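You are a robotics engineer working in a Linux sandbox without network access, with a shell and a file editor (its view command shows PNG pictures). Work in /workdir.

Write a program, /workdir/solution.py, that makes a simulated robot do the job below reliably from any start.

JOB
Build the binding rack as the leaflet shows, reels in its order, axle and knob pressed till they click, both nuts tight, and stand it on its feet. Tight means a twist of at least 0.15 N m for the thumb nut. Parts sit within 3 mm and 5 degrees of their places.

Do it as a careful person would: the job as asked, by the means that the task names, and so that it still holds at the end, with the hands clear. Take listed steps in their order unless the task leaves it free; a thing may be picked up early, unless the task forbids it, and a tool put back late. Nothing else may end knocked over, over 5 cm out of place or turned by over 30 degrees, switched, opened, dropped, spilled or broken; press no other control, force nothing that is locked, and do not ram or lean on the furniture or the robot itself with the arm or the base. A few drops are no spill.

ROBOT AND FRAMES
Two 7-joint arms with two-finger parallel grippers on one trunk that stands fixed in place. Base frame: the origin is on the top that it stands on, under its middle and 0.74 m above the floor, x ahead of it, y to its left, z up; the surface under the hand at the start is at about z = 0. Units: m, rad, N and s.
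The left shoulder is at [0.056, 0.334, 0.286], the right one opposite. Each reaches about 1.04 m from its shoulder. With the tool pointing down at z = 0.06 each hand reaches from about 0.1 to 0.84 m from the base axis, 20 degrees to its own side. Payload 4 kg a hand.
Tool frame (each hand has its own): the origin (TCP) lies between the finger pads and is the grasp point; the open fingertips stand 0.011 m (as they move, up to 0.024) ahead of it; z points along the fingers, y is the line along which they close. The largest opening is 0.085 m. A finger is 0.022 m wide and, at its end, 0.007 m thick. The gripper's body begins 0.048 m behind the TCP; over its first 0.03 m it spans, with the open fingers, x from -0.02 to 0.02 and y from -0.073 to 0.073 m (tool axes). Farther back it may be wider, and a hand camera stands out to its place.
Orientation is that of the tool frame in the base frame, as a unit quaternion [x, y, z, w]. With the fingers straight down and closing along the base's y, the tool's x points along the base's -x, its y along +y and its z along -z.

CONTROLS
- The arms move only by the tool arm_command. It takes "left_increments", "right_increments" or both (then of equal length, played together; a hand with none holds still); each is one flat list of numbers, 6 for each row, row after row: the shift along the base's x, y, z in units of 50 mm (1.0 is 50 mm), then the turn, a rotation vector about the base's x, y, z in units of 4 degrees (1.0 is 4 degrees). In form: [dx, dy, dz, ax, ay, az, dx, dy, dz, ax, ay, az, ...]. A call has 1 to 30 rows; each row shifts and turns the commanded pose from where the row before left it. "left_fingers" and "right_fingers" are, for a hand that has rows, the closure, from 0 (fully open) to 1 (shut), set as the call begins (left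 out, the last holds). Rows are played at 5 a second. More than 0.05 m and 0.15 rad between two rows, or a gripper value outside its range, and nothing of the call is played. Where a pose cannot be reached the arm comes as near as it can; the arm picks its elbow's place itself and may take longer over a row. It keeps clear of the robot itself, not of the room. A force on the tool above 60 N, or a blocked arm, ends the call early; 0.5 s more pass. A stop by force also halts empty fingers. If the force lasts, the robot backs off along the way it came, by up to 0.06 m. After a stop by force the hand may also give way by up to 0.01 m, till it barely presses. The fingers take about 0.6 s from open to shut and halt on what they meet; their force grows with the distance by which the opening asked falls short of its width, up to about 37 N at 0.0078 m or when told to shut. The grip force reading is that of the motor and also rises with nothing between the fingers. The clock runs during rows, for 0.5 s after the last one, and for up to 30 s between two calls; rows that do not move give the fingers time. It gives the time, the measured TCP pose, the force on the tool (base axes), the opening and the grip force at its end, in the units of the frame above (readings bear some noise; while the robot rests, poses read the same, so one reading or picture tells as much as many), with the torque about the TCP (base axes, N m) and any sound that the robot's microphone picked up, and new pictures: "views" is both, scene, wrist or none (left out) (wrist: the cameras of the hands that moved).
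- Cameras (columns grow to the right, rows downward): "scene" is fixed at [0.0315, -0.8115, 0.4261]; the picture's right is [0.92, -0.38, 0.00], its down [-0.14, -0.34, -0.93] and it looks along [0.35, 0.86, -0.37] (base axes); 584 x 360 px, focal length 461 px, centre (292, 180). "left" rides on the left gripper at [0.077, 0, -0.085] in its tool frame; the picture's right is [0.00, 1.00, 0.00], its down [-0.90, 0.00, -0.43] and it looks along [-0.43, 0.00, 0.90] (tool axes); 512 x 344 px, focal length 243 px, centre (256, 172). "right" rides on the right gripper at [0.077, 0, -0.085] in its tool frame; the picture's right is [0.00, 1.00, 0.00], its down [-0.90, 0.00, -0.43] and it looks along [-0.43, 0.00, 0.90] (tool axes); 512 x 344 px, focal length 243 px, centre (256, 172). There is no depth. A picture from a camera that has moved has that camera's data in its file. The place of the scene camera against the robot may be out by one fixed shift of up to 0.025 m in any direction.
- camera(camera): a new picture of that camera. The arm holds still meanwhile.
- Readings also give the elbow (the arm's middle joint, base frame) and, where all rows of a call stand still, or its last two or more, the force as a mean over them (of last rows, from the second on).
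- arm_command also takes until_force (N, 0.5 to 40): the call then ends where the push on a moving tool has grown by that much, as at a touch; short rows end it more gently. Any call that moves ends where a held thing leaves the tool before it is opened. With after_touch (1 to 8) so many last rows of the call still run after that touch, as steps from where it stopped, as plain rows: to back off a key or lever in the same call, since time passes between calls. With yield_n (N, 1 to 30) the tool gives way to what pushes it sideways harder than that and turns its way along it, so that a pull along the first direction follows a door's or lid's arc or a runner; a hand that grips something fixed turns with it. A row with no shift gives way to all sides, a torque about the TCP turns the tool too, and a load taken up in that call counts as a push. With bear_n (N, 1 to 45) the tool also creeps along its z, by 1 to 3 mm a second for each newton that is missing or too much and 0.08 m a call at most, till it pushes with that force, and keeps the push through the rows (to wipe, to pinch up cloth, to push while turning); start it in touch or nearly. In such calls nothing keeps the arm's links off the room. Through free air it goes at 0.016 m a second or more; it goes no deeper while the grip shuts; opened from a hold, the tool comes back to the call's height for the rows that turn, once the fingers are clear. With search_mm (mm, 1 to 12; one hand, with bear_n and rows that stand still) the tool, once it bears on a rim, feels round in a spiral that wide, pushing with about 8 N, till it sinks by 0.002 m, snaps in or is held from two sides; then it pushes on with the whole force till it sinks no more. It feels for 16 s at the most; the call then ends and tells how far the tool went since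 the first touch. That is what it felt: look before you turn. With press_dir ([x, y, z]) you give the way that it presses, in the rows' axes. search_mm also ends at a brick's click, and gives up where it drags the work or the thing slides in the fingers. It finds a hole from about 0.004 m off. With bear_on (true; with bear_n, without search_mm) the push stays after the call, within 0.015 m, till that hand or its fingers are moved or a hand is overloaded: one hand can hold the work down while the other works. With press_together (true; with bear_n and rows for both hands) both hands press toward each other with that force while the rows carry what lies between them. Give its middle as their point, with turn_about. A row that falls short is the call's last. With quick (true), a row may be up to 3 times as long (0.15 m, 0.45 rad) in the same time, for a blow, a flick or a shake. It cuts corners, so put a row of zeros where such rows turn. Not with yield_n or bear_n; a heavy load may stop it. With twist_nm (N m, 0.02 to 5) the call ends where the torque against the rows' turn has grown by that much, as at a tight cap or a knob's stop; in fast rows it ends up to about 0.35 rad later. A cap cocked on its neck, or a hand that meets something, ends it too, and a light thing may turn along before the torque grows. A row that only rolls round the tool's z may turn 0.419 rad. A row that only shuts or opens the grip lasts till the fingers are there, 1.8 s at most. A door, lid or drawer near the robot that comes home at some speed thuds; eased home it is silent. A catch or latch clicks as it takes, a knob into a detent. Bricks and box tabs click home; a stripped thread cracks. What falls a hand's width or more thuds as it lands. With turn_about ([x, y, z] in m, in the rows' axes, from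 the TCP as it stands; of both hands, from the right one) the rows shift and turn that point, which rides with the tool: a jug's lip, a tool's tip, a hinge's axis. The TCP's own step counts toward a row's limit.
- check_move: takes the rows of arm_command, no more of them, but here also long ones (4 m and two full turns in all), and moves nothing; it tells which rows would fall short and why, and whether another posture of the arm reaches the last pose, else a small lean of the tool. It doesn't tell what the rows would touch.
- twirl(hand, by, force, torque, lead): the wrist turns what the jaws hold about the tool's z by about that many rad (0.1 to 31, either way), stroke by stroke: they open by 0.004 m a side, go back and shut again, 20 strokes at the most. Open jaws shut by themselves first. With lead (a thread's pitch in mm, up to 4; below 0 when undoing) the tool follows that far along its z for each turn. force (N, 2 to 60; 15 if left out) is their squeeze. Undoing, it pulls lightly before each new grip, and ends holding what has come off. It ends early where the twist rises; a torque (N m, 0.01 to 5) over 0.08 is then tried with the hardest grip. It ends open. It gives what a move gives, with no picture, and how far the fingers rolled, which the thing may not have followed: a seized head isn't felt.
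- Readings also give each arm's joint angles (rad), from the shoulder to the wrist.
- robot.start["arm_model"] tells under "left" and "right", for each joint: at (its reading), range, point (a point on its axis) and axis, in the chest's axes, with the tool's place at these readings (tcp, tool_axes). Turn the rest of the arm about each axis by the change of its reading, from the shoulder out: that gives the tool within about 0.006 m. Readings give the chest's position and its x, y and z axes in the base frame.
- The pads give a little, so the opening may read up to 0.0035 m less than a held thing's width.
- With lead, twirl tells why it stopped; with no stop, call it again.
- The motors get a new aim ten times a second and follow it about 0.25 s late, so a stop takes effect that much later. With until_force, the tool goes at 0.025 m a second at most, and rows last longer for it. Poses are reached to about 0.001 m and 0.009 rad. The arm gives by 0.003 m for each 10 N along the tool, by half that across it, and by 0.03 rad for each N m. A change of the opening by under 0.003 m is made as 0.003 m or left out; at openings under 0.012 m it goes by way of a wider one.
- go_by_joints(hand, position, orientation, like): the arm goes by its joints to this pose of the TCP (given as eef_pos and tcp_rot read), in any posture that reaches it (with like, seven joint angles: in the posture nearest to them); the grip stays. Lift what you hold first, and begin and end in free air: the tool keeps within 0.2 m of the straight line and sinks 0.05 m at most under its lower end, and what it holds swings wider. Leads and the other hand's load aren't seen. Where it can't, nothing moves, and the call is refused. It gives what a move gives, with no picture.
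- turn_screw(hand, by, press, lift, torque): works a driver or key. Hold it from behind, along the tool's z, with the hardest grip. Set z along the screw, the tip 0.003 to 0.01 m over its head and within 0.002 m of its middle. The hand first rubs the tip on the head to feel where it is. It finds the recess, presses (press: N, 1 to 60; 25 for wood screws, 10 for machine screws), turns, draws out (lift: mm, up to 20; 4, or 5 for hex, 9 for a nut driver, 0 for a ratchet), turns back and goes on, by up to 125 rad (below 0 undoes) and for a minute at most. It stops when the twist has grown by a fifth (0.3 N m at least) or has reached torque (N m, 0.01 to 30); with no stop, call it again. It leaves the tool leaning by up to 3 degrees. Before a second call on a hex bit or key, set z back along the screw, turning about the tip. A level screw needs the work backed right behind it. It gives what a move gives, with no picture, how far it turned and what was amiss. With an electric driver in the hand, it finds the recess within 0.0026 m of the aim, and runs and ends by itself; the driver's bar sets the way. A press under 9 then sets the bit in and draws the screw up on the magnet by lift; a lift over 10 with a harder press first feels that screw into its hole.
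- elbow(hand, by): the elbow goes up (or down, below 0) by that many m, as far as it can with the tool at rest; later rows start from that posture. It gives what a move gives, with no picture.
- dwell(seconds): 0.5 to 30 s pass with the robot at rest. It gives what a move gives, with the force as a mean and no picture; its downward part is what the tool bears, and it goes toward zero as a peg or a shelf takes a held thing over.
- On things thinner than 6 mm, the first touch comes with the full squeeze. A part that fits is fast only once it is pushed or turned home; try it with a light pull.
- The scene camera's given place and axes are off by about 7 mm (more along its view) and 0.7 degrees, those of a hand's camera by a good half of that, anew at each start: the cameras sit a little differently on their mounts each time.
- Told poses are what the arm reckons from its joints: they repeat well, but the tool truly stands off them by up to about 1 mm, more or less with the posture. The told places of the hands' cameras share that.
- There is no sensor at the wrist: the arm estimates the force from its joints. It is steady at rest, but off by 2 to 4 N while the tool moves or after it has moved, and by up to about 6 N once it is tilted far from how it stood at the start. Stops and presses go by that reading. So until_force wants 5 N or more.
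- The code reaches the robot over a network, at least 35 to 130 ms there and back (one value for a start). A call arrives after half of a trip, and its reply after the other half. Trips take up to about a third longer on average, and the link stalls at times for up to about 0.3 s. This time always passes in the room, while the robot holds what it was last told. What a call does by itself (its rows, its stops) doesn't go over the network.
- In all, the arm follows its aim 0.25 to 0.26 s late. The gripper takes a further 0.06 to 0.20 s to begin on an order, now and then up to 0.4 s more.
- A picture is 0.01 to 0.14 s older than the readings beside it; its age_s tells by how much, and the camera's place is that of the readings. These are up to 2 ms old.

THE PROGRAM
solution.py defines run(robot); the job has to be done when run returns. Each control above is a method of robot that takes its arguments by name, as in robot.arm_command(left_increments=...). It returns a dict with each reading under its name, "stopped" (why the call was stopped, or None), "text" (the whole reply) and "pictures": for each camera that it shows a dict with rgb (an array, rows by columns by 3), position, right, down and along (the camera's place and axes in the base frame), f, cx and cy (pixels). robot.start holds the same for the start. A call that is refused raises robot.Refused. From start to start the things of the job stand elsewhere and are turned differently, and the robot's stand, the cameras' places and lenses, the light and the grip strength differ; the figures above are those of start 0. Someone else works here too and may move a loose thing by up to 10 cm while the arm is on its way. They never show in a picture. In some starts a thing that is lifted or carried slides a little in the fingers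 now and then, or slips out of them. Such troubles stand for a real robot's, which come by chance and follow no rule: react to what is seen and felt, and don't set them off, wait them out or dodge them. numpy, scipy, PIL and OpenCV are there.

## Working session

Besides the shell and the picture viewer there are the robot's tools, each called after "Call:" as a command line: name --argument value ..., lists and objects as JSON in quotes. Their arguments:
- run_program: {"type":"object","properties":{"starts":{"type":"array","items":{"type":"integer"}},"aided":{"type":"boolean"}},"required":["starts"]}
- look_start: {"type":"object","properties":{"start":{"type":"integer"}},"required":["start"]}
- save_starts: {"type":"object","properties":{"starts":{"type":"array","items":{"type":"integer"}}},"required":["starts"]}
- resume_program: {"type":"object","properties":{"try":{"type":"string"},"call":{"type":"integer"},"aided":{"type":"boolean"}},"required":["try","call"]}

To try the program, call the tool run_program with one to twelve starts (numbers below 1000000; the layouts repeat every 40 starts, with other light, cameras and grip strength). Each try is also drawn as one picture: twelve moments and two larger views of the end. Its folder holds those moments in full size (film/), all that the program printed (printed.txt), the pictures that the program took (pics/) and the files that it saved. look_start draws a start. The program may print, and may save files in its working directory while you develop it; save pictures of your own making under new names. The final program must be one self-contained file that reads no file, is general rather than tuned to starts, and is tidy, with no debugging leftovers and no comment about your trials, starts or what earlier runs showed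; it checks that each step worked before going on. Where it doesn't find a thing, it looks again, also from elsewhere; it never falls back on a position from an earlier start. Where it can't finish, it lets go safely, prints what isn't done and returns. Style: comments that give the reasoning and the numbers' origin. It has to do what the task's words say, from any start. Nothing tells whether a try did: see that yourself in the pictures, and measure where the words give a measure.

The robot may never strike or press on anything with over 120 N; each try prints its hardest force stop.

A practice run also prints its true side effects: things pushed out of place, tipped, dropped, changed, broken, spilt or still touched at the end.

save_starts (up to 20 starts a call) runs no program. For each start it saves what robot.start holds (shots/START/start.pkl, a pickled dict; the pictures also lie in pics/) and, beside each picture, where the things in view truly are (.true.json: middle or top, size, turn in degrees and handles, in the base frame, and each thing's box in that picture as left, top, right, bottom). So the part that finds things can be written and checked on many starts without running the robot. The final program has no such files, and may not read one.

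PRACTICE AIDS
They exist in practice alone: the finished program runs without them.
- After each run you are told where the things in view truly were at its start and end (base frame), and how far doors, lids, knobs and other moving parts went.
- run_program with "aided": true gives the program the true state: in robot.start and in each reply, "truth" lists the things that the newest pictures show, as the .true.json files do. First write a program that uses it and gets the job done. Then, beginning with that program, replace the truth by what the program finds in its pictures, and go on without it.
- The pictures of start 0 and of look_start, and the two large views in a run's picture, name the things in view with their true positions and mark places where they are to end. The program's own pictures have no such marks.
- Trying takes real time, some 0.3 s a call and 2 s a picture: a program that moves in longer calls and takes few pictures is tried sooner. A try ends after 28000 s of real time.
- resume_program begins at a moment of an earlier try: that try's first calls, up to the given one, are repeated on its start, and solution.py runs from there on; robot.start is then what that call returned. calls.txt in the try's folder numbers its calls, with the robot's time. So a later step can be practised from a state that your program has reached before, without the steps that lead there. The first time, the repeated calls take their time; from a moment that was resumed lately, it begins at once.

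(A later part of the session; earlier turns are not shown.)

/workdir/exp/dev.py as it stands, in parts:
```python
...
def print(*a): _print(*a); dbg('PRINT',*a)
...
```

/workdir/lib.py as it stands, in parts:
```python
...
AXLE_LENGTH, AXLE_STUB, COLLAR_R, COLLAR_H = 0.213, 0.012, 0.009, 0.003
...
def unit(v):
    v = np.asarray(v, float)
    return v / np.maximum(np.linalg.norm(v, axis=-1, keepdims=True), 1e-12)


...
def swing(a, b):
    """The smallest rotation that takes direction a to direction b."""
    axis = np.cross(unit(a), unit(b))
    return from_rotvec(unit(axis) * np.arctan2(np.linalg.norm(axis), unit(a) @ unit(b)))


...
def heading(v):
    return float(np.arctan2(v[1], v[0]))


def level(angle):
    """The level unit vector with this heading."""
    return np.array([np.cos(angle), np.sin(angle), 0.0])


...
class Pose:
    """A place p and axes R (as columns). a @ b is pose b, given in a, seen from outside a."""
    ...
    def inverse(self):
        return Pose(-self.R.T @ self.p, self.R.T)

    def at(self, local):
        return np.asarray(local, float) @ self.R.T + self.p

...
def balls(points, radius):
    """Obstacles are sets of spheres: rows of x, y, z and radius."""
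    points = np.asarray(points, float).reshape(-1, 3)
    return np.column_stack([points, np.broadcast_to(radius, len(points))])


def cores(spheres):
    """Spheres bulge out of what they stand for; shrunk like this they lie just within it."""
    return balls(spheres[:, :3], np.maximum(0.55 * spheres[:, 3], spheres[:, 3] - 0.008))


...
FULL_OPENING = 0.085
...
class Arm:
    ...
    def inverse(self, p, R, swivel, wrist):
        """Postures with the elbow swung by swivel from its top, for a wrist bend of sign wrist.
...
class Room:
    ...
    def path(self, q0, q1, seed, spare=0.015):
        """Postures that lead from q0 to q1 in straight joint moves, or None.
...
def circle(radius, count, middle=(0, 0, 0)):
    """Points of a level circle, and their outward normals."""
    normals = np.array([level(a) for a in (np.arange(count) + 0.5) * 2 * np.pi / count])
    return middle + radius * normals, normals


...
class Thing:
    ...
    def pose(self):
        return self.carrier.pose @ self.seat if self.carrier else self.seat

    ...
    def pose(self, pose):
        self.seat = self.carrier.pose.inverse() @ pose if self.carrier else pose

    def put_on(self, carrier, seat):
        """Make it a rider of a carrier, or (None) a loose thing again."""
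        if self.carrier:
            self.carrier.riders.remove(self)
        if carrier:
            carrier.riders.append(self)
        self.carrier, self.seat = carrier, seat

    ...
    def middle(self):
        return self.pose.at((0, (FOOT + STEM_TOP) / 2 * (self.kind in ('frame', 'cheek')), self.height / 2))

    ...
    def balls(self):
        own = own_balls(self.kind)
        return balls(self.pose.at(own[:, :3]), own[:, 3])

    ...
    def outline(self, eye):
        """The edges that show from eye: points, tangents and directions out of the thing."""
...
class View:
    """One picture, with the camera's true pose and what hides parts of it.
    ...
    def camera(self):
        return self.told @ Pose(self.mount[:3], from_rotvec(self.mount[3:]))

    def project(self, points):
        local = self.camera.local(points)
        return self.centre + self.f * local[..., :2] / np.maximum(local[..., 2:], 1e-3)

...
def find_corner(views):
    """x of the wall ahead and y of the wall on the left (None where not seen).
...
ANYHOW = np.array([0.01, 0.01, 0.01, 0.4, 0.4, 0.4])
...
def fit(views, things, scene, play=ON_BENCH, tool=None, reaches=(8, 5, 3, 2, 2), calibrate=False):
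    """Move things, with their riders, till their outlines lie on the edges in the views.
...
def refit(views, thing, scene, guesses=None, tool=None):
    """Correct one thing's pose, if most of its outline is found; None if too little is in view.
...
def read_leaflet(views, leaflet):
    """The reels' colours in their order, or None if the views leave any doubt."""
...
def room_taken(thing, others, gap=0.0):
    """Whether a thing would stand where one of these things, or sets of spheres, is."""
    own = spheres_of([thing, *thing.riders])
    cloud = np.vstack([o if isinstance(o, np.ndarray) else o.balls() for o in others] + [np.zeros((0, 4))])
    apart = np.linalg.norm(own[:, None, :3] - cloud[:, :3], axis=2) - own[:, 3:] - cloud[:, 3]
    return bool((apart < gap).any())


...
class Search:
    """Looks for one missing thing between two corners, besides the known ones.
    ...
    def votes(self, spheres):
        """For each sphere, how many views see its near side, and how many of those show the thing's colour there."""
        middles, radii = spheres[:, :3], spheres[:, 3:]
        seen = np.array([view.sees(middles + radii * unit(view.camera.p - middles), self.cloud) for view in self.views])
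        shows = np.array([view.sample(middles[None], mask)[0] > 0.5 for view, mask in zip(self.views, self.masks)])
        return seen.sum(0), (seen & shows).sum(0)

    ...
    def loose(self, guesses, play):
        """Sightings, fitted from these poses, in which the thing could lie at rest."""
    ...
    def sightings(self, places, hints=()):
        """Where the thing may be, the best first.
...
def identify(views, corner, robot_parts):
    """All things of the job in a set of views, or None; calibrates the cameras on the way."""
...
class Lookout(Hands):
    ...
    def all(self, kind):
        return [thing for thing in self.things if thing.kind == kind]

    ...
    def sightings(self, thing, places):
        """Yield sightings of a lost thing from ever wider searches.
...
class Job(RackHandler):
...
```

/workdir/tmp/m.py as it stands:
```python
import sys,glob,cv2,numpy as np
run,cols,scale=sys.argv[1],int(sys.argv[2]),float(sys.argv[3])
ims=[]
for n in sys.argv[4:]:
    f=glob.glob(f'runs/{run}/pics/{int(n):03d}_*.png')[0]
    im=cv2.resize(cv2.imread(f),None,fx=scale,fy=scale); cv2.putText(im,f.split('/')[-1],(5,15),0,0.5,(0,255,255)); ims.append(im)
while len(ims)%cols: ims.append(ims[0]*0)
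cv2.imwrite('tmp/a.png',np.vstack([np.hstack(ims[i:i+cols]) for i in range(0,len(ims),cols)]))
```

View /workdir/tmp/a.png

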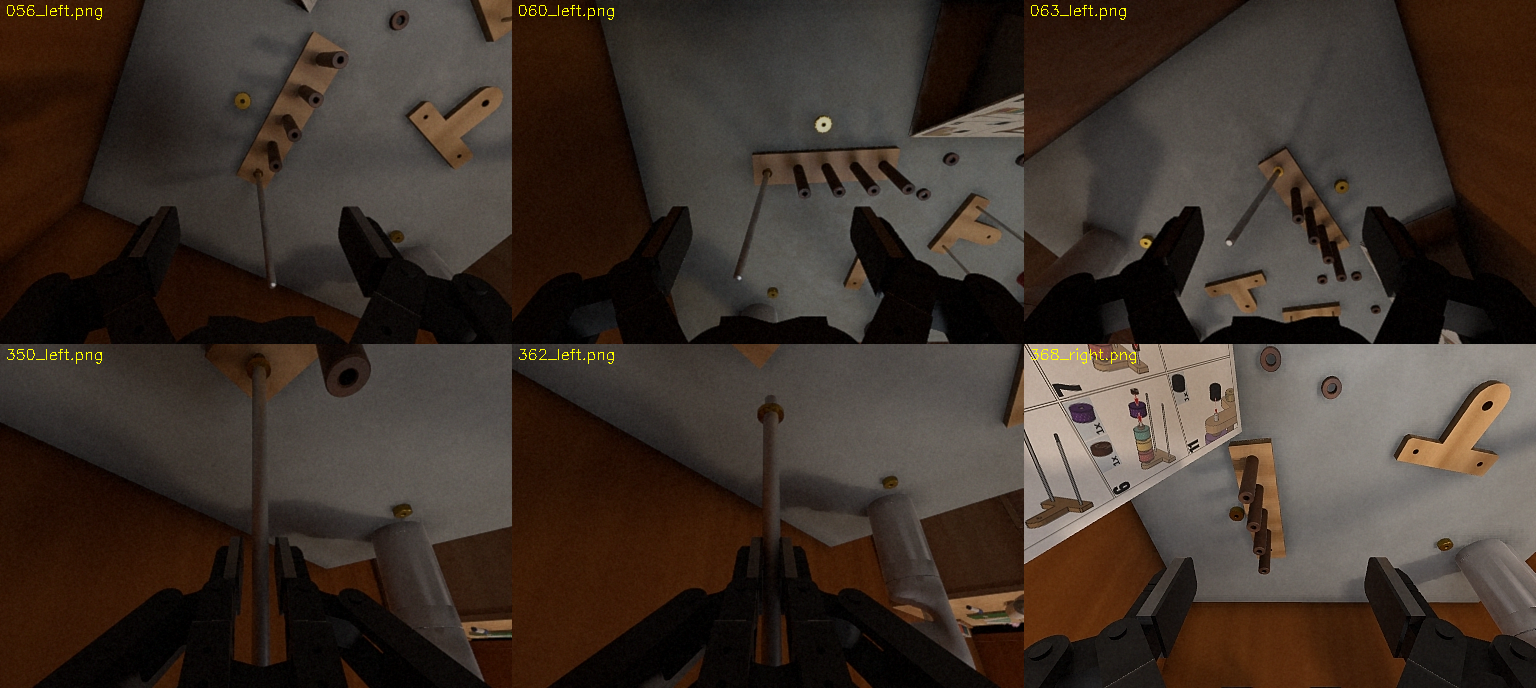

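```bash
cd /workdir && sed -n '150,472p' src/g_find.py
```

```text
        inside, outside = (view.sample(places[:, None] + SHEET.at(points + k * out), white) for k in (-0.007, 0.007))
        score += np.clip(inside - outside, -40, 40).mean(1)
    return Thing('leaflet', lying(places[score.argmax()]))


def read_leaflet(views, leaflet):
    """The reels' colours in their order, or None if the views leave any doubt."""
    sheet, colours = leaflet.pose @ SHEET, list(REEL_HUES)
    spots = sheet.at(np.array(LEAFLET_REELS)[:, None] + [(0, y, 0) for y in (-0.006, 0, 0.006)])
    votes = np.zeros((4, 4))
    for view in views:
        hue, saturation, _ = hsv(view.sample(spots, balanced(view)))
        seen = view.sees(spots) & (sheet.local(view.camera.p)[2] > 0.1)
        for k, colour in enumerate(colours):
            votes[:, k] += (seen & has_colour(hue, saturation + 0.05, colour)).sum(1)
    first, second = np.sort(votes)[:, :-3:-1].T
    if len(set(votes.argmax(1))) == 4 and (first >= 3 + 2 * second).all():
        return [colours[k] for k in votes.argmax(1)]
    return None


def support(views, thing, scene):
    """The share of a thing's outline that lies on edges just where it is thought to be."""
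    with supposing(thing, thing.pose):
        count, share = fit(views, [thing], scene, play=ON_BENCH.clip(max=0.001), reaches=(2.5,))[0]
    return share * min(1, count / 12)


def room_taken(thing, others, gap=0.0):
    """Whether a thing would stand where one of these things, or sets of spheres, is."""
    own = spheres_of([thing, *thing.riders])
    cloud = np.vstack([o if isinstance(o, np.ndarray) else o.balls() for o in others] + [np.zeros((0, 4))])
    apart = np.linalg.norm(own[:, None, :3] - cloud[:, :3], axis=2) - own[:, 3:] - cloud[:, 3]
    return bool((apart < gap).any())


def detect(views, low, high, kinds, known, robot_parts, least=0.55):
    """Things of these kinds that stand on the bench between two corners, besides the known.

    Colour proposes them; they count once their outline fits. The likeliest come first.
    """
    tall = [t for t in known if t.height > 0.05 or t.kind in ('frame', 'leaflet')]
    proposals = []
    if kinds & {'cheek', 'holder', 'reel'}:
        bench = Map(views, low, high, 0.015, tall)
        proposals += find_reels(bench) if 'reel' in kinds else []
        for kind in sorted(kinds & {'cheek', 'holder'}):
            proposals += find_shapes(bench, Thing(kind, Pose()), resting_poses(kind), 0.66)
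    if kinds & {'spacer', 'nut', 'knob'}:
        proposals += find_small_parts(Map(views, low, high, 0.008, tall))
    found = {}
    for score, thing in sorted(proposals, key=lambda proposal: -proposal[0]):
        if not room_taken(thing, [*known, *found, robot_parts], -0.012):
            count, share = fit(views, [thing], known, reaches=(6, 4, 3, 2))[0]
            if count >= 12 and share >= least:
                found[thing] = score * share
    return sorted(found, key=lambda thing: -found[thing])


class Sighting:
    """Where a missing thing seems to be, with a score from 0 to 1."""

    def __init__(self, score, thing, askew):
        self.score, self.askew = score, askew
        self.carrier, self.seat, self.middle = thing.carrier, thing.seat, thing.middle

    def near(self, others, distance=0.015):
        return any(np.linalg.norm(self.middle - other.middle) < distance for other in others)


def distinct(sightings):
    """The best sighting at each place, the best first."""
    kept = []
    for sighting in sorted(sightings, key=lambda sighting: -sighting.score):
        if not sighting.near(kept):
            kept.append(sighting)
    return kept


class Search:
    """Looks for one missing thing between two corners, besides the known ones.

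    It may have been moved, or have fallen and ended in any attitude, on or against anything.
    """

    # Ranges of hue, saturation and brightness (the bench has 100); the second is for glare.
    BROWN = [((-10, 0.18, 0), (25, 1, 92)), ((-20, 0.1, 0), (20, 1, 110))]
    LOOKS = {'spacer': BROWN, 'sleeve': BROWN, 'knob': [((-60, 0, 0), (360, 0.3, 62))],
             'nut': [((25, 0.58, 20), (65, 1, np.inf)), ((37, 0.35, 20), (65, 1, np.inf))]}

    def __init__(self, views, low, high, thing, known, robot_parts):
        self.views, self.low, self.high, self.thing = views, low, high, thing
        # Whatever moved the thing may have moved its neighbours too.
        for near in known:
            inside = ((near.middle > (*low, 0)) & (near.middle < (*high, 0.12))).all()
            if inside and not near.carrier and near.kind != 'leaflet':
                near.lost = refit(views, near, known) is False
        self.known = [t for t in known if not (t.carrier or t).lost]
        self.cloud = np.vstack([spheres_of(self.known), robot_parts])
        self.masks = [self.mask(view) for view in views if thing.kind in TURNED]

    def mask(self, view):
        """Where a picture has the thing's colour, with bores and glints filled in."""
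        colours = np.dstack(list(hsv(balanced(view))))
        if self.thing.kind == 'axle':
            mask = self.streaks(view)
        elif self.thing.kind == 'reel':
            mask = has_colour(colours[..., 0], colours[..., 1], self.thing.colour)
        else:
            mask = np.any([((colours >= low) & (colours <= high)).all(2) for low, high in self.LOOKS[self.thing.kind]], 0)
        return np.pad(cv2.morphologyEx(mask.astype(np.float32), cv2.MORPH_CLOSE, np.ones((7, 7)))[1:-1, 1:-1], 1)

    def streaks(self, view):
        """Steel has no colour of its own. It shows as a narrow mark on the bench that no known thing accounts for."""
        rgb = balanced(view).clip(8, 255)
        around = cv2.medianBlur(rgb.astype(np.uint8), 21)
        _, saturation, bright = hsv(around)
        bench = cv2.erode(((saturation < 0.3) & (bright > 30)).astype(np.uint8), np.ones((7, 7)))
        depths = view.camera.local(self.cloud[:, :3])[:, 2]
        for pixel, radius, depth in zip(view.project(self.cloud[:, :3]), self.cloud[:, 3], depths):
            if depth > 0.05:
                cv2.circle(bench, pixel.round().astype(int).tolist(), round(view.f * radius / depth) + 3, 0, -1)
        marked = cv2.blur(np.abs(np.log(rgb / around)).max(2), (3, 3)) > 0.12
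        return marked & (bench > 0)

    def votes(self, spheres):
        """For each sphere, how many views see its near side, and how many of those show the thing's colour there."""
        middles, radii = spheres[:, :3], spheres[:, 3:]
        seen = np.array([view.sees(middles + radii * unit(view.camera.p - middles), self.cloud) for view in self.views])
        shows = np.array([view.sample(middles[None], mask)[0] > 0.5 for view, mask in zip(self.views, self.masks)])
        return seen.sum(0), (seen & shows).sum(0)

    def slide_to_collar(self):
        """Shift the fallen axle along itself to where a brass band crosses it; gives how plain that is, from 0 to 1."""
        pose, shifts, marks = self.thing.pose, np.arange(-0.03, 0.0305, 0.001), []
        for view in self.views:
            rim = [COLLAR_R * level(heading(pose.local(view.camera.p)) + a) for a in np.linspace(-0.5, 0.5, 5)]
            points = pose.at(np.outer(shifts + AXLE_STUB + COLLAR_H / 2, Z)[:, None] + rim)
            colours = np.log(view.sample(points).clip(10))
            # The band differs from the shaft 5 mm to either side, and has less blue against its green.
            steps = colours[5:-5] - np.array([colours[:-10], colours[10:]])
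            mark = (np.linalg.norm(steps, axis=3) + 2 * (steps[..., 1] - steps[..., 2])).min(0)
            marks.append((mark * view.sees(points[5:-5], self.cloud)).mean(1))
        # In the two views that show it best, a collar comes to 0.5 or more and a bare end to under 0.3.
        marks = np.sort(marks, axis=0)[-2:].mean(0)
        self.thing.pose = pose @ Pose(shifts[5 + marks.argmax()] * Z)
        return np.interp(marks.max(), (0.2, 0.5), (0, 1))

    def rate(self, play, reaches):
        """Fit the thing from where it is; gives how well its outline and colour show there, from 0 to 1."""
        thing, score = self.thing, 1.0
        if thing.kind == 'axle' and thing.fallen:
            fit(self.views, [thing], self.known, play, reaches=reaches)
            score, reaches = 0.7 + 0.3 * self.slide_to_collar(), (3, 2)
        count, share = fit(self.views, [thing], self.known + thing.riders, play, reaches=reaches)[0]
        if self.masks:
            seen, coloured = self.votes(thing.balls())
            score *= 0.5 + min(coloured.sum() / max(seen.sum(), 1), 0.5)
        return score * share * min(count / 20, 1)

    def seated(self, carrier, seat):
        """A sighting for the thing on one of its seats."""
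        thing, before = self.thing, (self.thing.carrier, self.thing.seat)
        thing.put_on(carrier, seat)
        refit(self.views, carrier, self.known)
        with supposing(thing, thing.pose):
            score = self.rate(ON_BENCH.clip(max=0.001), (3, 2))
        sighting = Sighting(score, thing, False)
        thing.put_on(*before)
        return sighting

    def loose(self, guesses, play):
        """Sightings, fitted from these poses, in which the thing could lie at rest."""
        thing, found, free = self.thing, [], play is ANYHOW
        for pose, reaches in itertools.product(guesses, ((4, 3, 2), (10, 6, 4, 3, 2))):
            with supposing(thing, pose):
                # With all that freedom, an outline has to fit clearly better to count.
                score = self.rate(play, reaches) - 0.1 * free
                if thing.kind in TURNED and thing.kind not in ONE_WAY and thing.pose.R[2, 2] < -0.5:
                    thing.pose = flipped(thing.pose, thing)
                lowest = (cores(thing.balls()) @ (0, 0, 1, -1)).min()
                if lowest > -0.002 and not room_taken(thing, [cores(self.cloud)], -0.004):
                    propless = free and not room_taken(thing, [self.cloud], 0.004)
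                    found.append(Sighting(score - 0.15 * propless, thing, free or lowest > 0.009))
        return found

    def ground(self, points, below):
        """The height of what lies under each of some points, of all that is lower than below."""
        cloud = self.cloud[self.cloud[:, 2] < below]
        under = np.linalg.norm(points[:, None, :2] - cloud[:, :2], axis=2) < cloud[:, 3]
        return (under * (cloud[:, 2] + cloud[:, 3] - 0.0015)).max(1, initial=0)

    def rested(self, pose, fallen):
        """The upright or fallen attitude that is nearest to a pose, on the bench under its middle."""
        thing, rests = self.thing, resting_poses(self.thing.kind, fallen)
        rests += [flipped(rest, thing) for rest in rests if thing.kind != 'axle']
        return max(rests, key=lambda rest: rest.R[:, 2] @ pose.R[:, 2]).moved(flat(pose.at(thing.height / 2 * Z)))

    def on_bench(self):
        """Poses, upright or fallen, in which the bench shows about the thing's shape."""
        thing, poses = self.thing, []
        bench = Map(self.views, self.low, self.high, min(TURNED.get(thing.kind, [BOARD])[0], 0.015), self.known)
        for fallen in {'axle': [True]}.get(thing.kind, [False] + [True] * (thing.kind in TURNED)):
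            for _, found in find_shapes(bench, thing, resting_poses(thing.kind, fallen), 0.25)[:5]:
                # Its shape does not tell its ends apart; its outline does.
                poses.append(found.pose)
                if thing.kind in ONE_WAY:
                    poses.append(self.rested(flipped(found.pose, thing), fallen))
        return poses

    def propped(self, pose):
        """A level pose of a long part, tilted to rest as low as it can on what it lies across."""
        half, axis = self.thing.height / 2, pose.R[:, 2]
        middle, along, slopes = pose.at(half * Z), np.linspace(-half, half, 41), np.linspace(-0.4, 0.4, 161)
        lifts = (self.ground(middle + np.outer(along, axis), 0.03) - np.outer(slopes, along)).max(1)
        return Pose(middle + lifts.min() * Z, swing(axis, axis + slopes[lifts.argmin()] * Z)) @ pose.moved(-middle)

    def coloured_points(self):
        """Points 4 mm apart, on the bench or on something, that have the thing's colour in most
        views that see them. A fourth column has a weight, which is 1 where all those views agree."""
        tree, found = cKDTree(self.cloud[:, :3]), [np.zeros((0, 4))]
        size = max(2 * TURNED[self.thing.kind][0], 0.7 * self.thing.height)
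        for z in np.arange(0.002, TIP_Z + 0.02, 0.004):
            grid = plane_grid(*(np.arange(*ends, 0.004) for ends in zip(self.low, self.high)), z)
            points = grid[sum(view.sample(grid, mask) for view, mask in zip(self.views, self.masks)) > 1.5]
            distance, nearest = tree.query(points)
            gap = distance - self.cloud[nearest, 3]
            points = points[(gap > 0) & (np.minimum(gap, z) < size)][:20000]
            if len(points):
                seen, coloured = self.votes(balls(points, 0))
                share = coloured / np.maximum(seen, 1)
                found.append(np.column_stack([points, share ** 3])[(coloured >= 2) & (share > 0.6)])
        return np.vstack(found)

    def anywhere(self):
        """Poses in which the thing covers the most coloured points, at up to five places.

        Pairs of points suggest its middle and its axis. A short part is tried in all
        attitudes. A long one may show only in part, so it is also tried from either end.
        """
        (radius, height, _), rng = TURNED[self.thing.kind], np.random.default_rng(0)
        attitudes = [Z] + [unit(level(a) + up * Z) for up, step, end in ((1, 60, 360), (0, 45, 180))
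                           for a in np.radians(np.arange(0, end, step))]
        left, poses = self.coloured_points(), []
        left = left[::1 + len(left) // 4000]
        for _ in range(5):
            if len(left) < 8:
                break
            points, weights = left[:, :3], left[:, 3]
            a, b = rng.choice(points, (2, 50000), p=weights / weights.sum())
            pairs = np.flatnonzero(np.linalg.norm(a - b, axis=1) < max(height, radius))[:800]
            offsets, axes = points - (a + b)[pairs, None] / 2, unit((a - b)[pairs] + 1e-6 * Z)
            along = np.einsum('npi,ni->np', offsets, axes)
            across = np.sqrt(np.maximum((offsets ** 2).sum(2) - along ** 2, 0))
            beyond = np.maximum(np.abs(along) - max(height / 2, radius), across - radius)
            k = ((beyond < 0) @ weights).argmax()
            middle = np.average(points, 0, weights * (beyond[k] < 0.002))
            if height > 0.05:
                ends = np.percentile((points[beyond[k] < 0] - middle) @ axes[k], (1, 99))
                tries = [(middle + shift * axes[k], axes[k]) for shift in (0, *(ends + (height / 2, -height / 2)))]
            else:
                tries = [(middle, axis) for axis in attitudes]
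            poses += [Pose(point - height / 2 * axis, swing(Z, axis + 1e-6 * X)) for point, axis in tries]
            left = left[beyond[k] > 0.008]
        return poses + [flipped(pose, self.thing) for pose in poses if self.thing.kind in ONE_WAY]

    def levelled(self, sighting):
        """The upright and the fallen pose nearest to a sighting, on the bench or on what is under it."""
        heights = {0, *self.ground(sighting.middle[None], sighting.middle[2] - 0.008)}
        return [self.rested(sighting.seat, fallen).raised(z) for fallen in (False, True) for z in heights]

    def sightings(self, places, hints=()):
        """Where the thing may be, the best first.

        places are likely ones, as (carrier or None, seat), and hints are sightings from other views.
        """
        thing = self.thing
        seated = [self.seated(*place) for place in places if place[0]]
        guesses = [seat for carrier, seat in places if not carrier] + self.on_bench()
        found = self.loose(guesses + [hint.seat for hint in hints if not hint.askew], ON_BENCH)
        if all(sighting.score < 0.85 for sighting in seated + found) and thing.kind not in ('frame', 'holder'):
            guesses += [self.propped(pose) for pose in guesses if thing.height > 0.05 and abs(pose.R[2, 2]) < 0.5]
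            guesses += [hint.seat for hint in hints] + (self.anywhere() if self.masks else [])
            free = distinct(self.loose(guesses, ANYHOW))[:3]
            found += free + self.loose([pose for one in free if thing.kind in TURNED for pose in self.levelled(one)], ON_BENCH)
        # What seems to lie loose right at one of the seats does sit there.
        for sighting in found:
            if sighting.near(seated, 0.006):
                nearest = min(seated, key=lambda one: np.linalg.norm(one.middle - sighting.middle))
                nearest.score = max(nearest.score, sighting.score)
        return [sighting for sighting in distinct(seated + found) if sighting.score > least_share(thing) - 0.1]


def identify(views, corner, robot_parts):
    """All things of the job in a set of views, or None; calibrates the cameras on the way."""
    low, high = corner - (BENCH_DEPTH, BENCH_WIDTH), corner - 0.005
    leaflet = find_leaflet(views, corner)
    fit(views, [leaflet], [], reaches=(10, 6, 4))
    large = detect(views, low, high, {'reel', 'cheek', 'holder'}, [leaflet], robot_parts, least=0)
    if sorted(t.name for t in large) != sorted(['cheek', 'cheek', 'holder'] + [c + ' reel' for c in REEL_HUES]):
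        return None
    fit(views, large, large + [leaflet], reaches=(8, 6, 4, 3), calibrate=True)
    if fit(views, [leaflet], [], play=ON_BENCH.clip(min=0.002), reaches=(5, 3, 2))[0][1] < 0.5:
        return None
    # Of the two cheeks, the frame is the one with rods.
    frame = max((t for t in large if t.kind == 'cheek'), key=lambda cheek: sum(
        support(views, Thing('rod', cheek.pose @ Pose(rod)), [leaflet]) for rod in RODS))
    frame.kind = frame.name = 'frame'
    # The holder's board looks the same both ways round; the parts on it do not.
    holder = next(t for t in large if t.kind == 'holder')
    holder.pose = max((holder.pose @ lying(0 * Z, yaw) for yaw in (0, np.pi)), key=lambda pose: sum(
        support(views, Thing(kind, pose @ seat), [leaflet]) for kind, seat in HOLDER_SEATS))
    for kind, seat in HOLDER_SEATS:
        Thing(kind, seat).put_on(holder, seat)
    things = [leaflet] + large + holder.riders
    found = detect(views, low, high, {'spacer', 'nut', 'knob'}, things, robot_parts)
    small = [t for kind, count in SMALL_PARTS.items() for t in [t for t in found if t.kind == kind][:count]]
    if len(small) < sum(SMALL_PARTS.values()):
        return None
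    fit(views, large + small, things + small, reaches=(4, 3, 2, 2), calibrate=True)
    return things + small
```

```bash
cd /workdir && cat src/f_fit.py && sed -n '60,112p' src/g_find.py && grep -n "CAMERA_AT\|CAMERA_ALONG" src/b_arm.py | head -3; ls shots | head -50 | tr '\n' ' '
```

```text
# --------------------------------------------------------- measuring things by their edges
# How far a thing may be from where it is thought to be: shifts (m) and turns (rad).
ON_BENCH = np.array([0.02, 0.02, 1e-5, 1e-5, 1e-5, 0.2])
ANYHOW = np.array([0.01, 0.01, 0.01, 0.4, 0.4, 0.4])
MOUNT_PLAY = np.array([0.004, 0.004, 0.008, 0.007, 0.007, 0.007])


def find_edges(view, points, tangents, out, reach):
    """Search across each outline point for the sharpest change of colour.

    Gives how far outward it lies (px), its contrast, and how many pixels the outline
    would move outward for a shift of the point along each axis.
    """
    camera = view.camera
    local = camera.local(points)
    slope = view.f / local[:, 2, None, None] * (
        camera.R.T[:2] - (local[:, :2] / local[:, 2:])[:, :, None] * camera.R.T[2])
    along = unit(np.einsum('nij,nj->ni', slope, tangents))
    normals = along[:, ::-1] * (1, -1)
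    normals *= np.sign(np.einsum('ni,nij,nj->n', normals, slope, out))[:, None]
    steps = np.arange(-reach - 0.75, reach + 0.76, 0.25)
    across = view.project(points)[:, None] + steps[:, None] * normals[:, None]
    profile = sum(read(view.smooth, across + k * along[:, None]) for k in (-1, 0, 1)) / 3
    change = np.linalg.norm(profile[:, 6:] - profile[:, :-6], axis=2)
    steps = steps[3:-3]
    best = (change * np.exp(-0.5 * (steps / reach) ** 2)).argmax(1)
    # The middle of the peak's upper half is steadier than its very top.
    peak = change[np.arange(len(best)), best]
    mass = np.maximum(change - 0.6 * peak[:, None], 0) * (np.abs(steps - steps[best, None]) <= 1.5) + 1e-9
    contrast = peak * ((best > 0) & (best < len(steps) - 1))
    return mass @ steps / mass.sum(1), contrast, np.einsum('ni,nij->nj', normals, slope)


def pad_outline(view):
    """The far edges and the tips of the finger pads, in the form of Thing.outline."""
    tip, half = finger_reach(view.opening) - 0.0004, FINGER_HALF - 0.0002
    edges = [(line((-half, y, tip - 0.005), (-half, y, tip - 0.026), 0.003), Z, -X) for y in (-1, 1)]
    edges += [(line((-0.007, y, tip), (0.007, y, tip), 0.002), X, Z) for y in (-1, 1)]
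    points, tangents, out = (np.vstack([np.broadcast_to(edge[k], edge[0].shape) for edge in edges])
                             for k in range(3))
    return view.tool.at(points * (1, view.opening / 2, 1)), tangents @ view.tool.R.T, out @ view.tool.R.T


def fit(views, things, scene, play=ON_BENCH, tool=None, reaches=(8, 5, 3, 2, 2), calibrate=False):
    """Move things, with their riders, till their outlines lie on the edges in the views.

    scene is all that may hide them. play says how freely each thing moves along and about
    the base's axes, or those of the tool that holds it. With calibrate, the cameras' mounts
    are fitted too: far things tell their turn, and the hand's own pads their shift. Gives
    for each thing the number of outline points in view, and the share that lie on an edge.
    """
    axes = tool.R if tool else np.eye(3)
    pivots = [tool.p if tool else thing.middle for thing in things]
    spheres = {t: t.balls() for t in scene if not t.lost}
    pieces = [(k, piece, np.vstack([np.zeros((0, 4))] + [
                  spheres[t] for t in spheres if t not in (piece, piece.carrier)]))
              for k, thing in enumerate(things) for piece in [thing, *thing.riders]]
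    pieces += [(-1, None, None)] * calibrate
    mounts = list({id(view.mount): view.mount for view in views}.values()) if calibrate else []
    # Blur makes outlines look a little wide or narrow: a seventh unknown for each thing.
    spread = np.concatenate([np.append(play, 0.5)] * len(things) + [MOUNT_PLAY] * len(mounts))
    total = np.concatenate([np.zeros(7 * len(things))] + mounts)

    def equations(view, reach, k, piece, hiding):
        """Gains, misses, weights and owners for a piece of thing k in one view; k = -1 is the pads."""
        camera = view.camera
        edges = pad_outline(view) if k < 0 else piece.outline(camera.p)
        seen = slice(None) if k < 0 else view.sees(edges[0], hiding, border=reach + 2)
        points, tangents, out = (a[seen] for a in edges)
        if len(points) < 4:
            return None
        miss, contrast, gain = find_edges(view, points, tangents, out, reach * (2 if k < 0 else 1))
        J = np.zeros((len(points), len(total)))
        if k >= 0:
            J[:, 7 * k:7 * k + 7] = np.hstack(
                [gain @ axes, np.cross(points - pivots[k], gain) @ axes, np.ones((len(points), 1))])
            miss = miss - total[7 * k + 6]
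        for m, mount in enumerate(mounts):
            if mount is view.mount:
                J[:, 7 * len(things) + 6 * m:][:, :6] = -np.hstack(
                    [gain @ camera.R, np.cross(points - camera.p, gain) @ camera.R])
        # An edge counts as met within 0.8 px, or close up within the 0.5 mm that parts are true to.
        slack = np.maximum(0.8, 0.0005 * np.linalg.norm(gain, axis=1))
        return J, miss, slack, np.clip((contrast - 3) / 12, 0, 1), np.full(len(points), k)

    for reach in reaches:
        parts = list(filter(None, (equations(view, reach, *piece) for view in views for piece in pieces)))
        if not parts:
            return [(0, 0.0)] * len(things)
        J, miss, slack, weight, owner = map(np.concatenate, zip(*parts))
        step = np.zeros(len(total))
        for scale in np.geomspace(reach, 0.2 * reach, 6):
            robust = weight / (1 + ((miss - J @ step) / scale) ** 2)
            step = np.linalg.solve(J.T @ (robust[:, None] * J) + np.diag(spread ** -2),
                                   J.T @ (robust * miss) - total / spread ** 2)
        total += step
        for k, (thing, pivot) in enumerate(zip(things, pivots)):
            shift, spin = axes @ step[7 * k:7 * k + 3], from_rotvec(axes @ step[7 * k + 3:7 * k + 6])
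            thing.pose = Pose(pivot + shift, spin) @ thing.pose.moved(-pivot)
            pivots[k] = pivot + shift
        for m, mount in enumerate(mounts):
            mount += step[7 * len(things) + 6 * m:][:6]
    on_edge = (np.abs(miss - J @ step) < slack) & (weight > 0.25)
    return [((owner == k).sum(), on_edge[owner == k].sum() / max((owner == k).sum(), 1))
            for k in range(len(things))]


def least_share(thing):
    """How much of a thing's outline has to be found. On a crowded frame, parts shade each other's edges."""
    return 0.45 if len(thing.riders) > 5 else 0.55


def refit(views, thing, scene, guesses=None, tool=None):
    """Correct one thing's pose, if most of its outline is found; None if too little is in view.

    guesses are (pose to set out from, play, share of the outline that it needs, by how much
    it has to beat those before it). A wide search can latch onto a neighbour's edge and a
    narrow one fall short, so each guess gets several.
    """
    before = best = thing.pose
    best_share = most = 0
    # Steel that lies on the bench mirrors it, so that one of its sides hardly shows.
    usual = before, ON_BENCH, least_share(thing) - 0.15 * (thing.kind == 'axle' and thing.fallen), 0.07
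    for (pose, play, least, lead), reaches in itertools.product(
            guesses or [usual], ((3, 2, 2), (6, 4, 3, 2), (10, 6, 4, 3, 2))):
        thing.pose = pose
        count, share = fit(views, [thing], scene, play, tool, reaches)[0]
        most = max(most, count)
        if count >= 8 and share > max(least, best_share + lead):
            best, best_share = thing.pose, share
    thing.pose = best
    return best is not before if most >= 8 else None


        top, cells = (score == cv2.dilate(score, np.ones((21, 21)))) & (score > least), []
        for cell in sorted(zip(*np.nonzero(top)), key=lambda cell: -score[cell]):
            if all(np.hypot(*np.subtract(cell, better)) > 10 for better in cells):
                cells.append(cell)
        return cells


def ring(inner, outer):
    reach = int(outer / CELL)
    distance = np.hypot(*np.mgrid[-reach:reach + 1, -reach:reach + 1]) * CELL
    return (distance >= inner) & (distance <= outer)


def resting_poses(kind, fallen=False):
    """A thing's attitudes on the bench, over the origin. A fallen one has its own x up."""
    if kind in BOARDS:
        return [lying(0 * Z, yaw) for yaw in np.radians(np.arange(0, 180 if kind == 'holder' else 360, 6))]
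    if not fallen:
        return [Pose()]
    radius, height, _ = TURNED[kind]
    # The axle lies on its collar and its tip.
    slope = (COLLAR_R - AXLE_R) / (AXLE_LENGTH - AXLE_STUB) * (kind == 'axle')
    side = Pose((height / 2, 0, radius + slope * height), turn(Y, -np.pi / 2 - slope))
    return [lying(0 * Z, yaw) @ side
            for yaw in np.radians(np.arange(0, 360 if kind in ONE_WAY else 180, 4 if height > 0.05 else 15))]


def flipped(pose, thing):
    """A turned part's pose with its ends swapped; what is its own x stays."""
    return pose @ Pose(thing.height * Z, turn(X, np.pi))


def find_shapes(bench, model, poses, least):
    """Places where the bench shows a thing's shape and colour: (score, thing), the best first."""
    if model.kind in BOARDS:
        shape = BOARDS[model.kind][0]
    else:
        shape = np.vstack([circle(TURNED[model.kind][0], 16, z * Z)[0] for z in (0, model.height)])
    values, reach = bench.looks_like(model), 75
    best, best_pose = np.zeros(values.shape, np.float32), np.zeros(values.shape, int)
    for k, pose in enumerate(poses):
        corners = np.round(pose.at(shape)[:, 1::-1] / CELL + reach).astype(np.int32)
        inside = np.zeros((2 * reach + 1,) * 2, np.uint8)
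        cv2.fillPoly(inside, [corners if model.kind in BOARDS else cv2.convexHull(corners)], 1)
        score = bench.match(values, inside, cv2.dilate(inside, ring(0, 0.016).astype(np.uint8)) - inside)
        best_pose[score > best] = k
        best = np.maximum(best, score)
    return [(best[cell], Thing(model.kind, poses[best_pose[cell]].moved(flat(bench.grid[cell])), model.colour))
            for cell in bench.peaks(best, least)]


def has_colour(hue, saturation, colour):
    return (np.abs(hue - REEL_HUES[colour]) < {'red': 13, 'yellow': 9}.get(colour, 25)) & (saturation > 0.3)
4:CAMERA_AT = np.array([0.077, 0.0, -0.085])
5:CAMERA_ALONG = unit([-0.43, 0.0, 0.90])
0 1 10 11 12 13 14 15 16 17 18 19 2 20 21 22 23 24 25 26 27 3 4 5 6 7 8 9 
```

Call:
save_starts --starts '[39]'

```text
shots/39: start.pkl, pics/000_scene.true.json, pics/000_right.true.json, pics/000_left.true.json
```

```bash
cd /workdir && cat > tmp/ld39.py <<'EOF'
import glob, json, pickle, sys
sys.path.insert(0,'/workdir')
from lib import *
from PIL import Image
class R: pass
def load(run, start):
    r=R(); r.start=pickle.load(open(f'/workdir/shots/{start}/start.pkl','rb'))
    job=Job(r)
    def view(n,hand=None,opening=FULL_OPENING):
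        f=[f for f in glob.glob(f'/workdir/runs/{run}/pics/{n:03d}_*.png') if not hand or hand in f.split('/')[-1]][0]
        hand='left' if 'left' in f.split('/')[-1] else 'right'
        pic=json.load(open(f[:-3]+'json')); pic['rgb']=np.array(Image.open(f).convert('RGB'))
        p0=r.start['pictures'][hand]
        cam=lambda p: Pose(p['position'],Rotation.from_matrix(np.array([p['right'],p['down'],p['along']]).T).as_matrix())
        tool=cam(pic)@cam(p0).inverse()@job.pose(hand)
        return View(pic,job.mounts[hand],tool,opening,job.fixtures)
    nums=sorted(int(f.split('/')[-1].split('_')[0]) for f in glob.glob(f'/workdir/runs/{run}/pics/*.png'))
    nums=[n for n in nums if n]
    views=[view(0,'left'),view(0,'right')]+[view(n) for n in nums[:8]]
    job.corner=np.array(find_corner(views))
    job.things=identify(views,job.corner,job.fixtures)
    job.order=read_leaflet(views,job.all('leaflet')[0]); job.floor=0
    return job,view,nums
EOF
cat > tmp/t39.py <<'EOF'
from ld39 import *
np.set_printoptions(precision=4,suppress=True)
job,view,nums=load('037_start39',39)
holder=job.all('holder')[0]; axle=job.all('axle')[0]
print('holder',holder.pose.p,np.degrees(holder.pose.yaw))
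h0=holder.pose
# axle leaning
views=[view(n) for n in (56,60,63)]
print([n for n in nums if n<140])
axle.put_on(None,axle.pose)
known=[t for t in job.things if t is not axle]
base=axle.pose.p
res=[]
for tilt in (10,20,30,40):
  for a in range(0,360,20):
    axle.pose=Pose(base,swing(Z,Z+np.tan(np.radians(tilt))*level(np.radians(a))))
    c,s=fit(views,[axle],known,np.array([.002,.002,.002,.4,.4,.4]),reaches=(10,6,4,3,2))[0]
    res.append((s,c,tilt,a,axle.pose))
for s,c,tilt,a,p in sorted(res,key=lambda r:-r[0])[:8]: print(round(s,2),c,tilt,a,p.p-base,np.degrees(np.arccos(p.R[2,2])),np.degrees(heading(p.R[:,2])))
axle.pose=Pose((0.3,0.3,0.5))
for ns in ((368,371,374),(377,381,384)):
    views=[view(n) for n in ns]
    holder.lost=True
    known=[t for t in job.things if not t.lost and t.carrier is not holder]
    for s in Search(views,holder.middle[:2]-0.17,holder.middle[:2]+0.17,holder,known,job.fixtures).sightings([(None,holder.seat)]):
        print(ns,s.score,s.seat.p,np.degrees(s.seat.yaw))
EOF
cd tmp && ../py t39.py
```

```text
python3.13: can't open file '/workdir/t39.py': [Errno 2] No such file or directory
```

```bash
cd /workdir && ./py tmp/t39.py
```

```text
holder [0.4852 0.2064 0.    ] -87.662741757925
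[3, 7, 11, 15, 21, 25, 29, 32, 38, 42, 56, 60, 63, 67, 70, 74, 78, 81, 85, 91, 95, 98, 102, 107, 110, 114, 117, 121, 124, 127, 131, 134, 137]
0.54 150 10 100 [-0.0032 -0.0014  0.0037] 11.05441571000091 104.6696540705459
0.53 150 10 160 [-0.0007  0.0005  0.0051] 11.736259512197016 144.73917422890202
0.5 109 40 180 [0.0089 0.0011 0.0104] 47.20613585122953 -177.61004341444598
0.49 130 30 180 [0.0056 0.0006 0.0069] 34.48396338373635 -179.8905957894832
0.49 127 30 160 [ 0.0045 -0.0016  0.007 ] 34.223592899403215 157.90765194302563
0.48 150 10 120 [-0.0025 -0.0022 -0.0012] 10.720242515825516 123.20544023357307
0.47 135 30 200 [ 0.0017  0.0033 -0.0013] 30.293127752696822 -155.77603101541905
0.47 150 20 140 [-0.0008 -0.0023  0.0014] 16.397128890838207 136.80143800519755
(368, 371, 374) 0.7284345047923323 [ 0.515   0.1979 -0.    ] 95.76922786741012
(377, 381, 384) 0.7661795407098121 [ 0.5143  0.1978 -0.    ] 95.8169316944102
```

```bash
cd /workdir && cat > tmp/t39b.py <<'EOF'
from ld39 import *
np.set_printoptions(precision=4,suppress=True)
job,view,nums=load('037_start39',39)
holder=job.all('holder')[0]; axle=job.all('axle')[0]
def tri(obs):
    A=np.zeros((3,3));b=np.zeros(3)
    for v,px in obs:
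        d=unit(v.camera.R@np.append((np.array(px)-v.centre)/v.f,1)); M=np.eye(3)-np.outer(d,d); A+=M; b+=M@v.camera.p
    return np.linalg.solve(A,b)
views=[view(n) for n in (56,60,63)]
tip=tri(zip(views,[(273,285),(226,277),(205,243)])); col=tri(zip(views,[(258,173),(256,173),(254,171)]))
ax=unit(tip-col)
print('seat',axle.pose.p,'tip',tip,'collar',col,np.linalg.norm(tip-col),'tilt',np.degrees(np.arccos(ax[2])),np.degrees(heading(ax)))
axle.put_on(None,Pose(tip-AXLE_LENGTH*ax,swing(Z,ax)))
print('foot',axle.pose.p)
known=[t for t in job.things if t is not axle]
print(refit(views,holder,known),holder.pose.p)
S=Search(views,holder.middle[:2]-0.17,holder.middle[:2]+0.17,axle,known,job.fixtures)
p0=axle.pose
print(fit(views,[axle],known,ANYHOW,reaches=(4,3,2)),axle.pose.p,axle.pose.at(AXLE_LENGTH*Z))
seen,col=S.votes(axle.balls()); print(seen.sum(),col.sum(), 'taken',room_taken(axle,[cores(S.cloud)],-0.004))
print([(s.score,s.seat.p) for s in S.loose([p0],ANYHOW)])
ims=[]
for v in views:
    im=cv2.resize(np.clip(v.rgb[...,::-1]*1.8,0,255).astype(np.uint8),None,fx=4,fy=4,interpolation=cv2.INTER_CUBIC)
    for p in v.project(axle.outline(v.camera.p)[0]): cv2.circle(im,tuple(((p+.5)*4).astype(int).tolist()),1,(0,255,0),-1)
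    ims.append(im[600:1200,760:1160])
cv2.imwrite('/workdir/tmp/a.png',np.hstack(ims))
EOF
./py tmp/t39b.py; cp tmp/a.png tmp/b.png; ./py tmp/m.py 037_start39 4 0.75 38 42 347 391 394 739 775 801
```

```text
seat [0.4812 0.3063 0.004 ] tip [0.4415 0.34   0.2158] collar [0.4782 0.307  0.0243] 0.1977461326781401 tilt 14.470833350790492 137.9602785186247
foot [0.481  0.3044 0.0095]
True [0.4849 0.2066 0.    ]
[(np.int64(150), np.float64(0.66))] [0.4815 0.3058 0.0092] [0.4423 0.3413 0.2156]
129 89 taken True
[]
```

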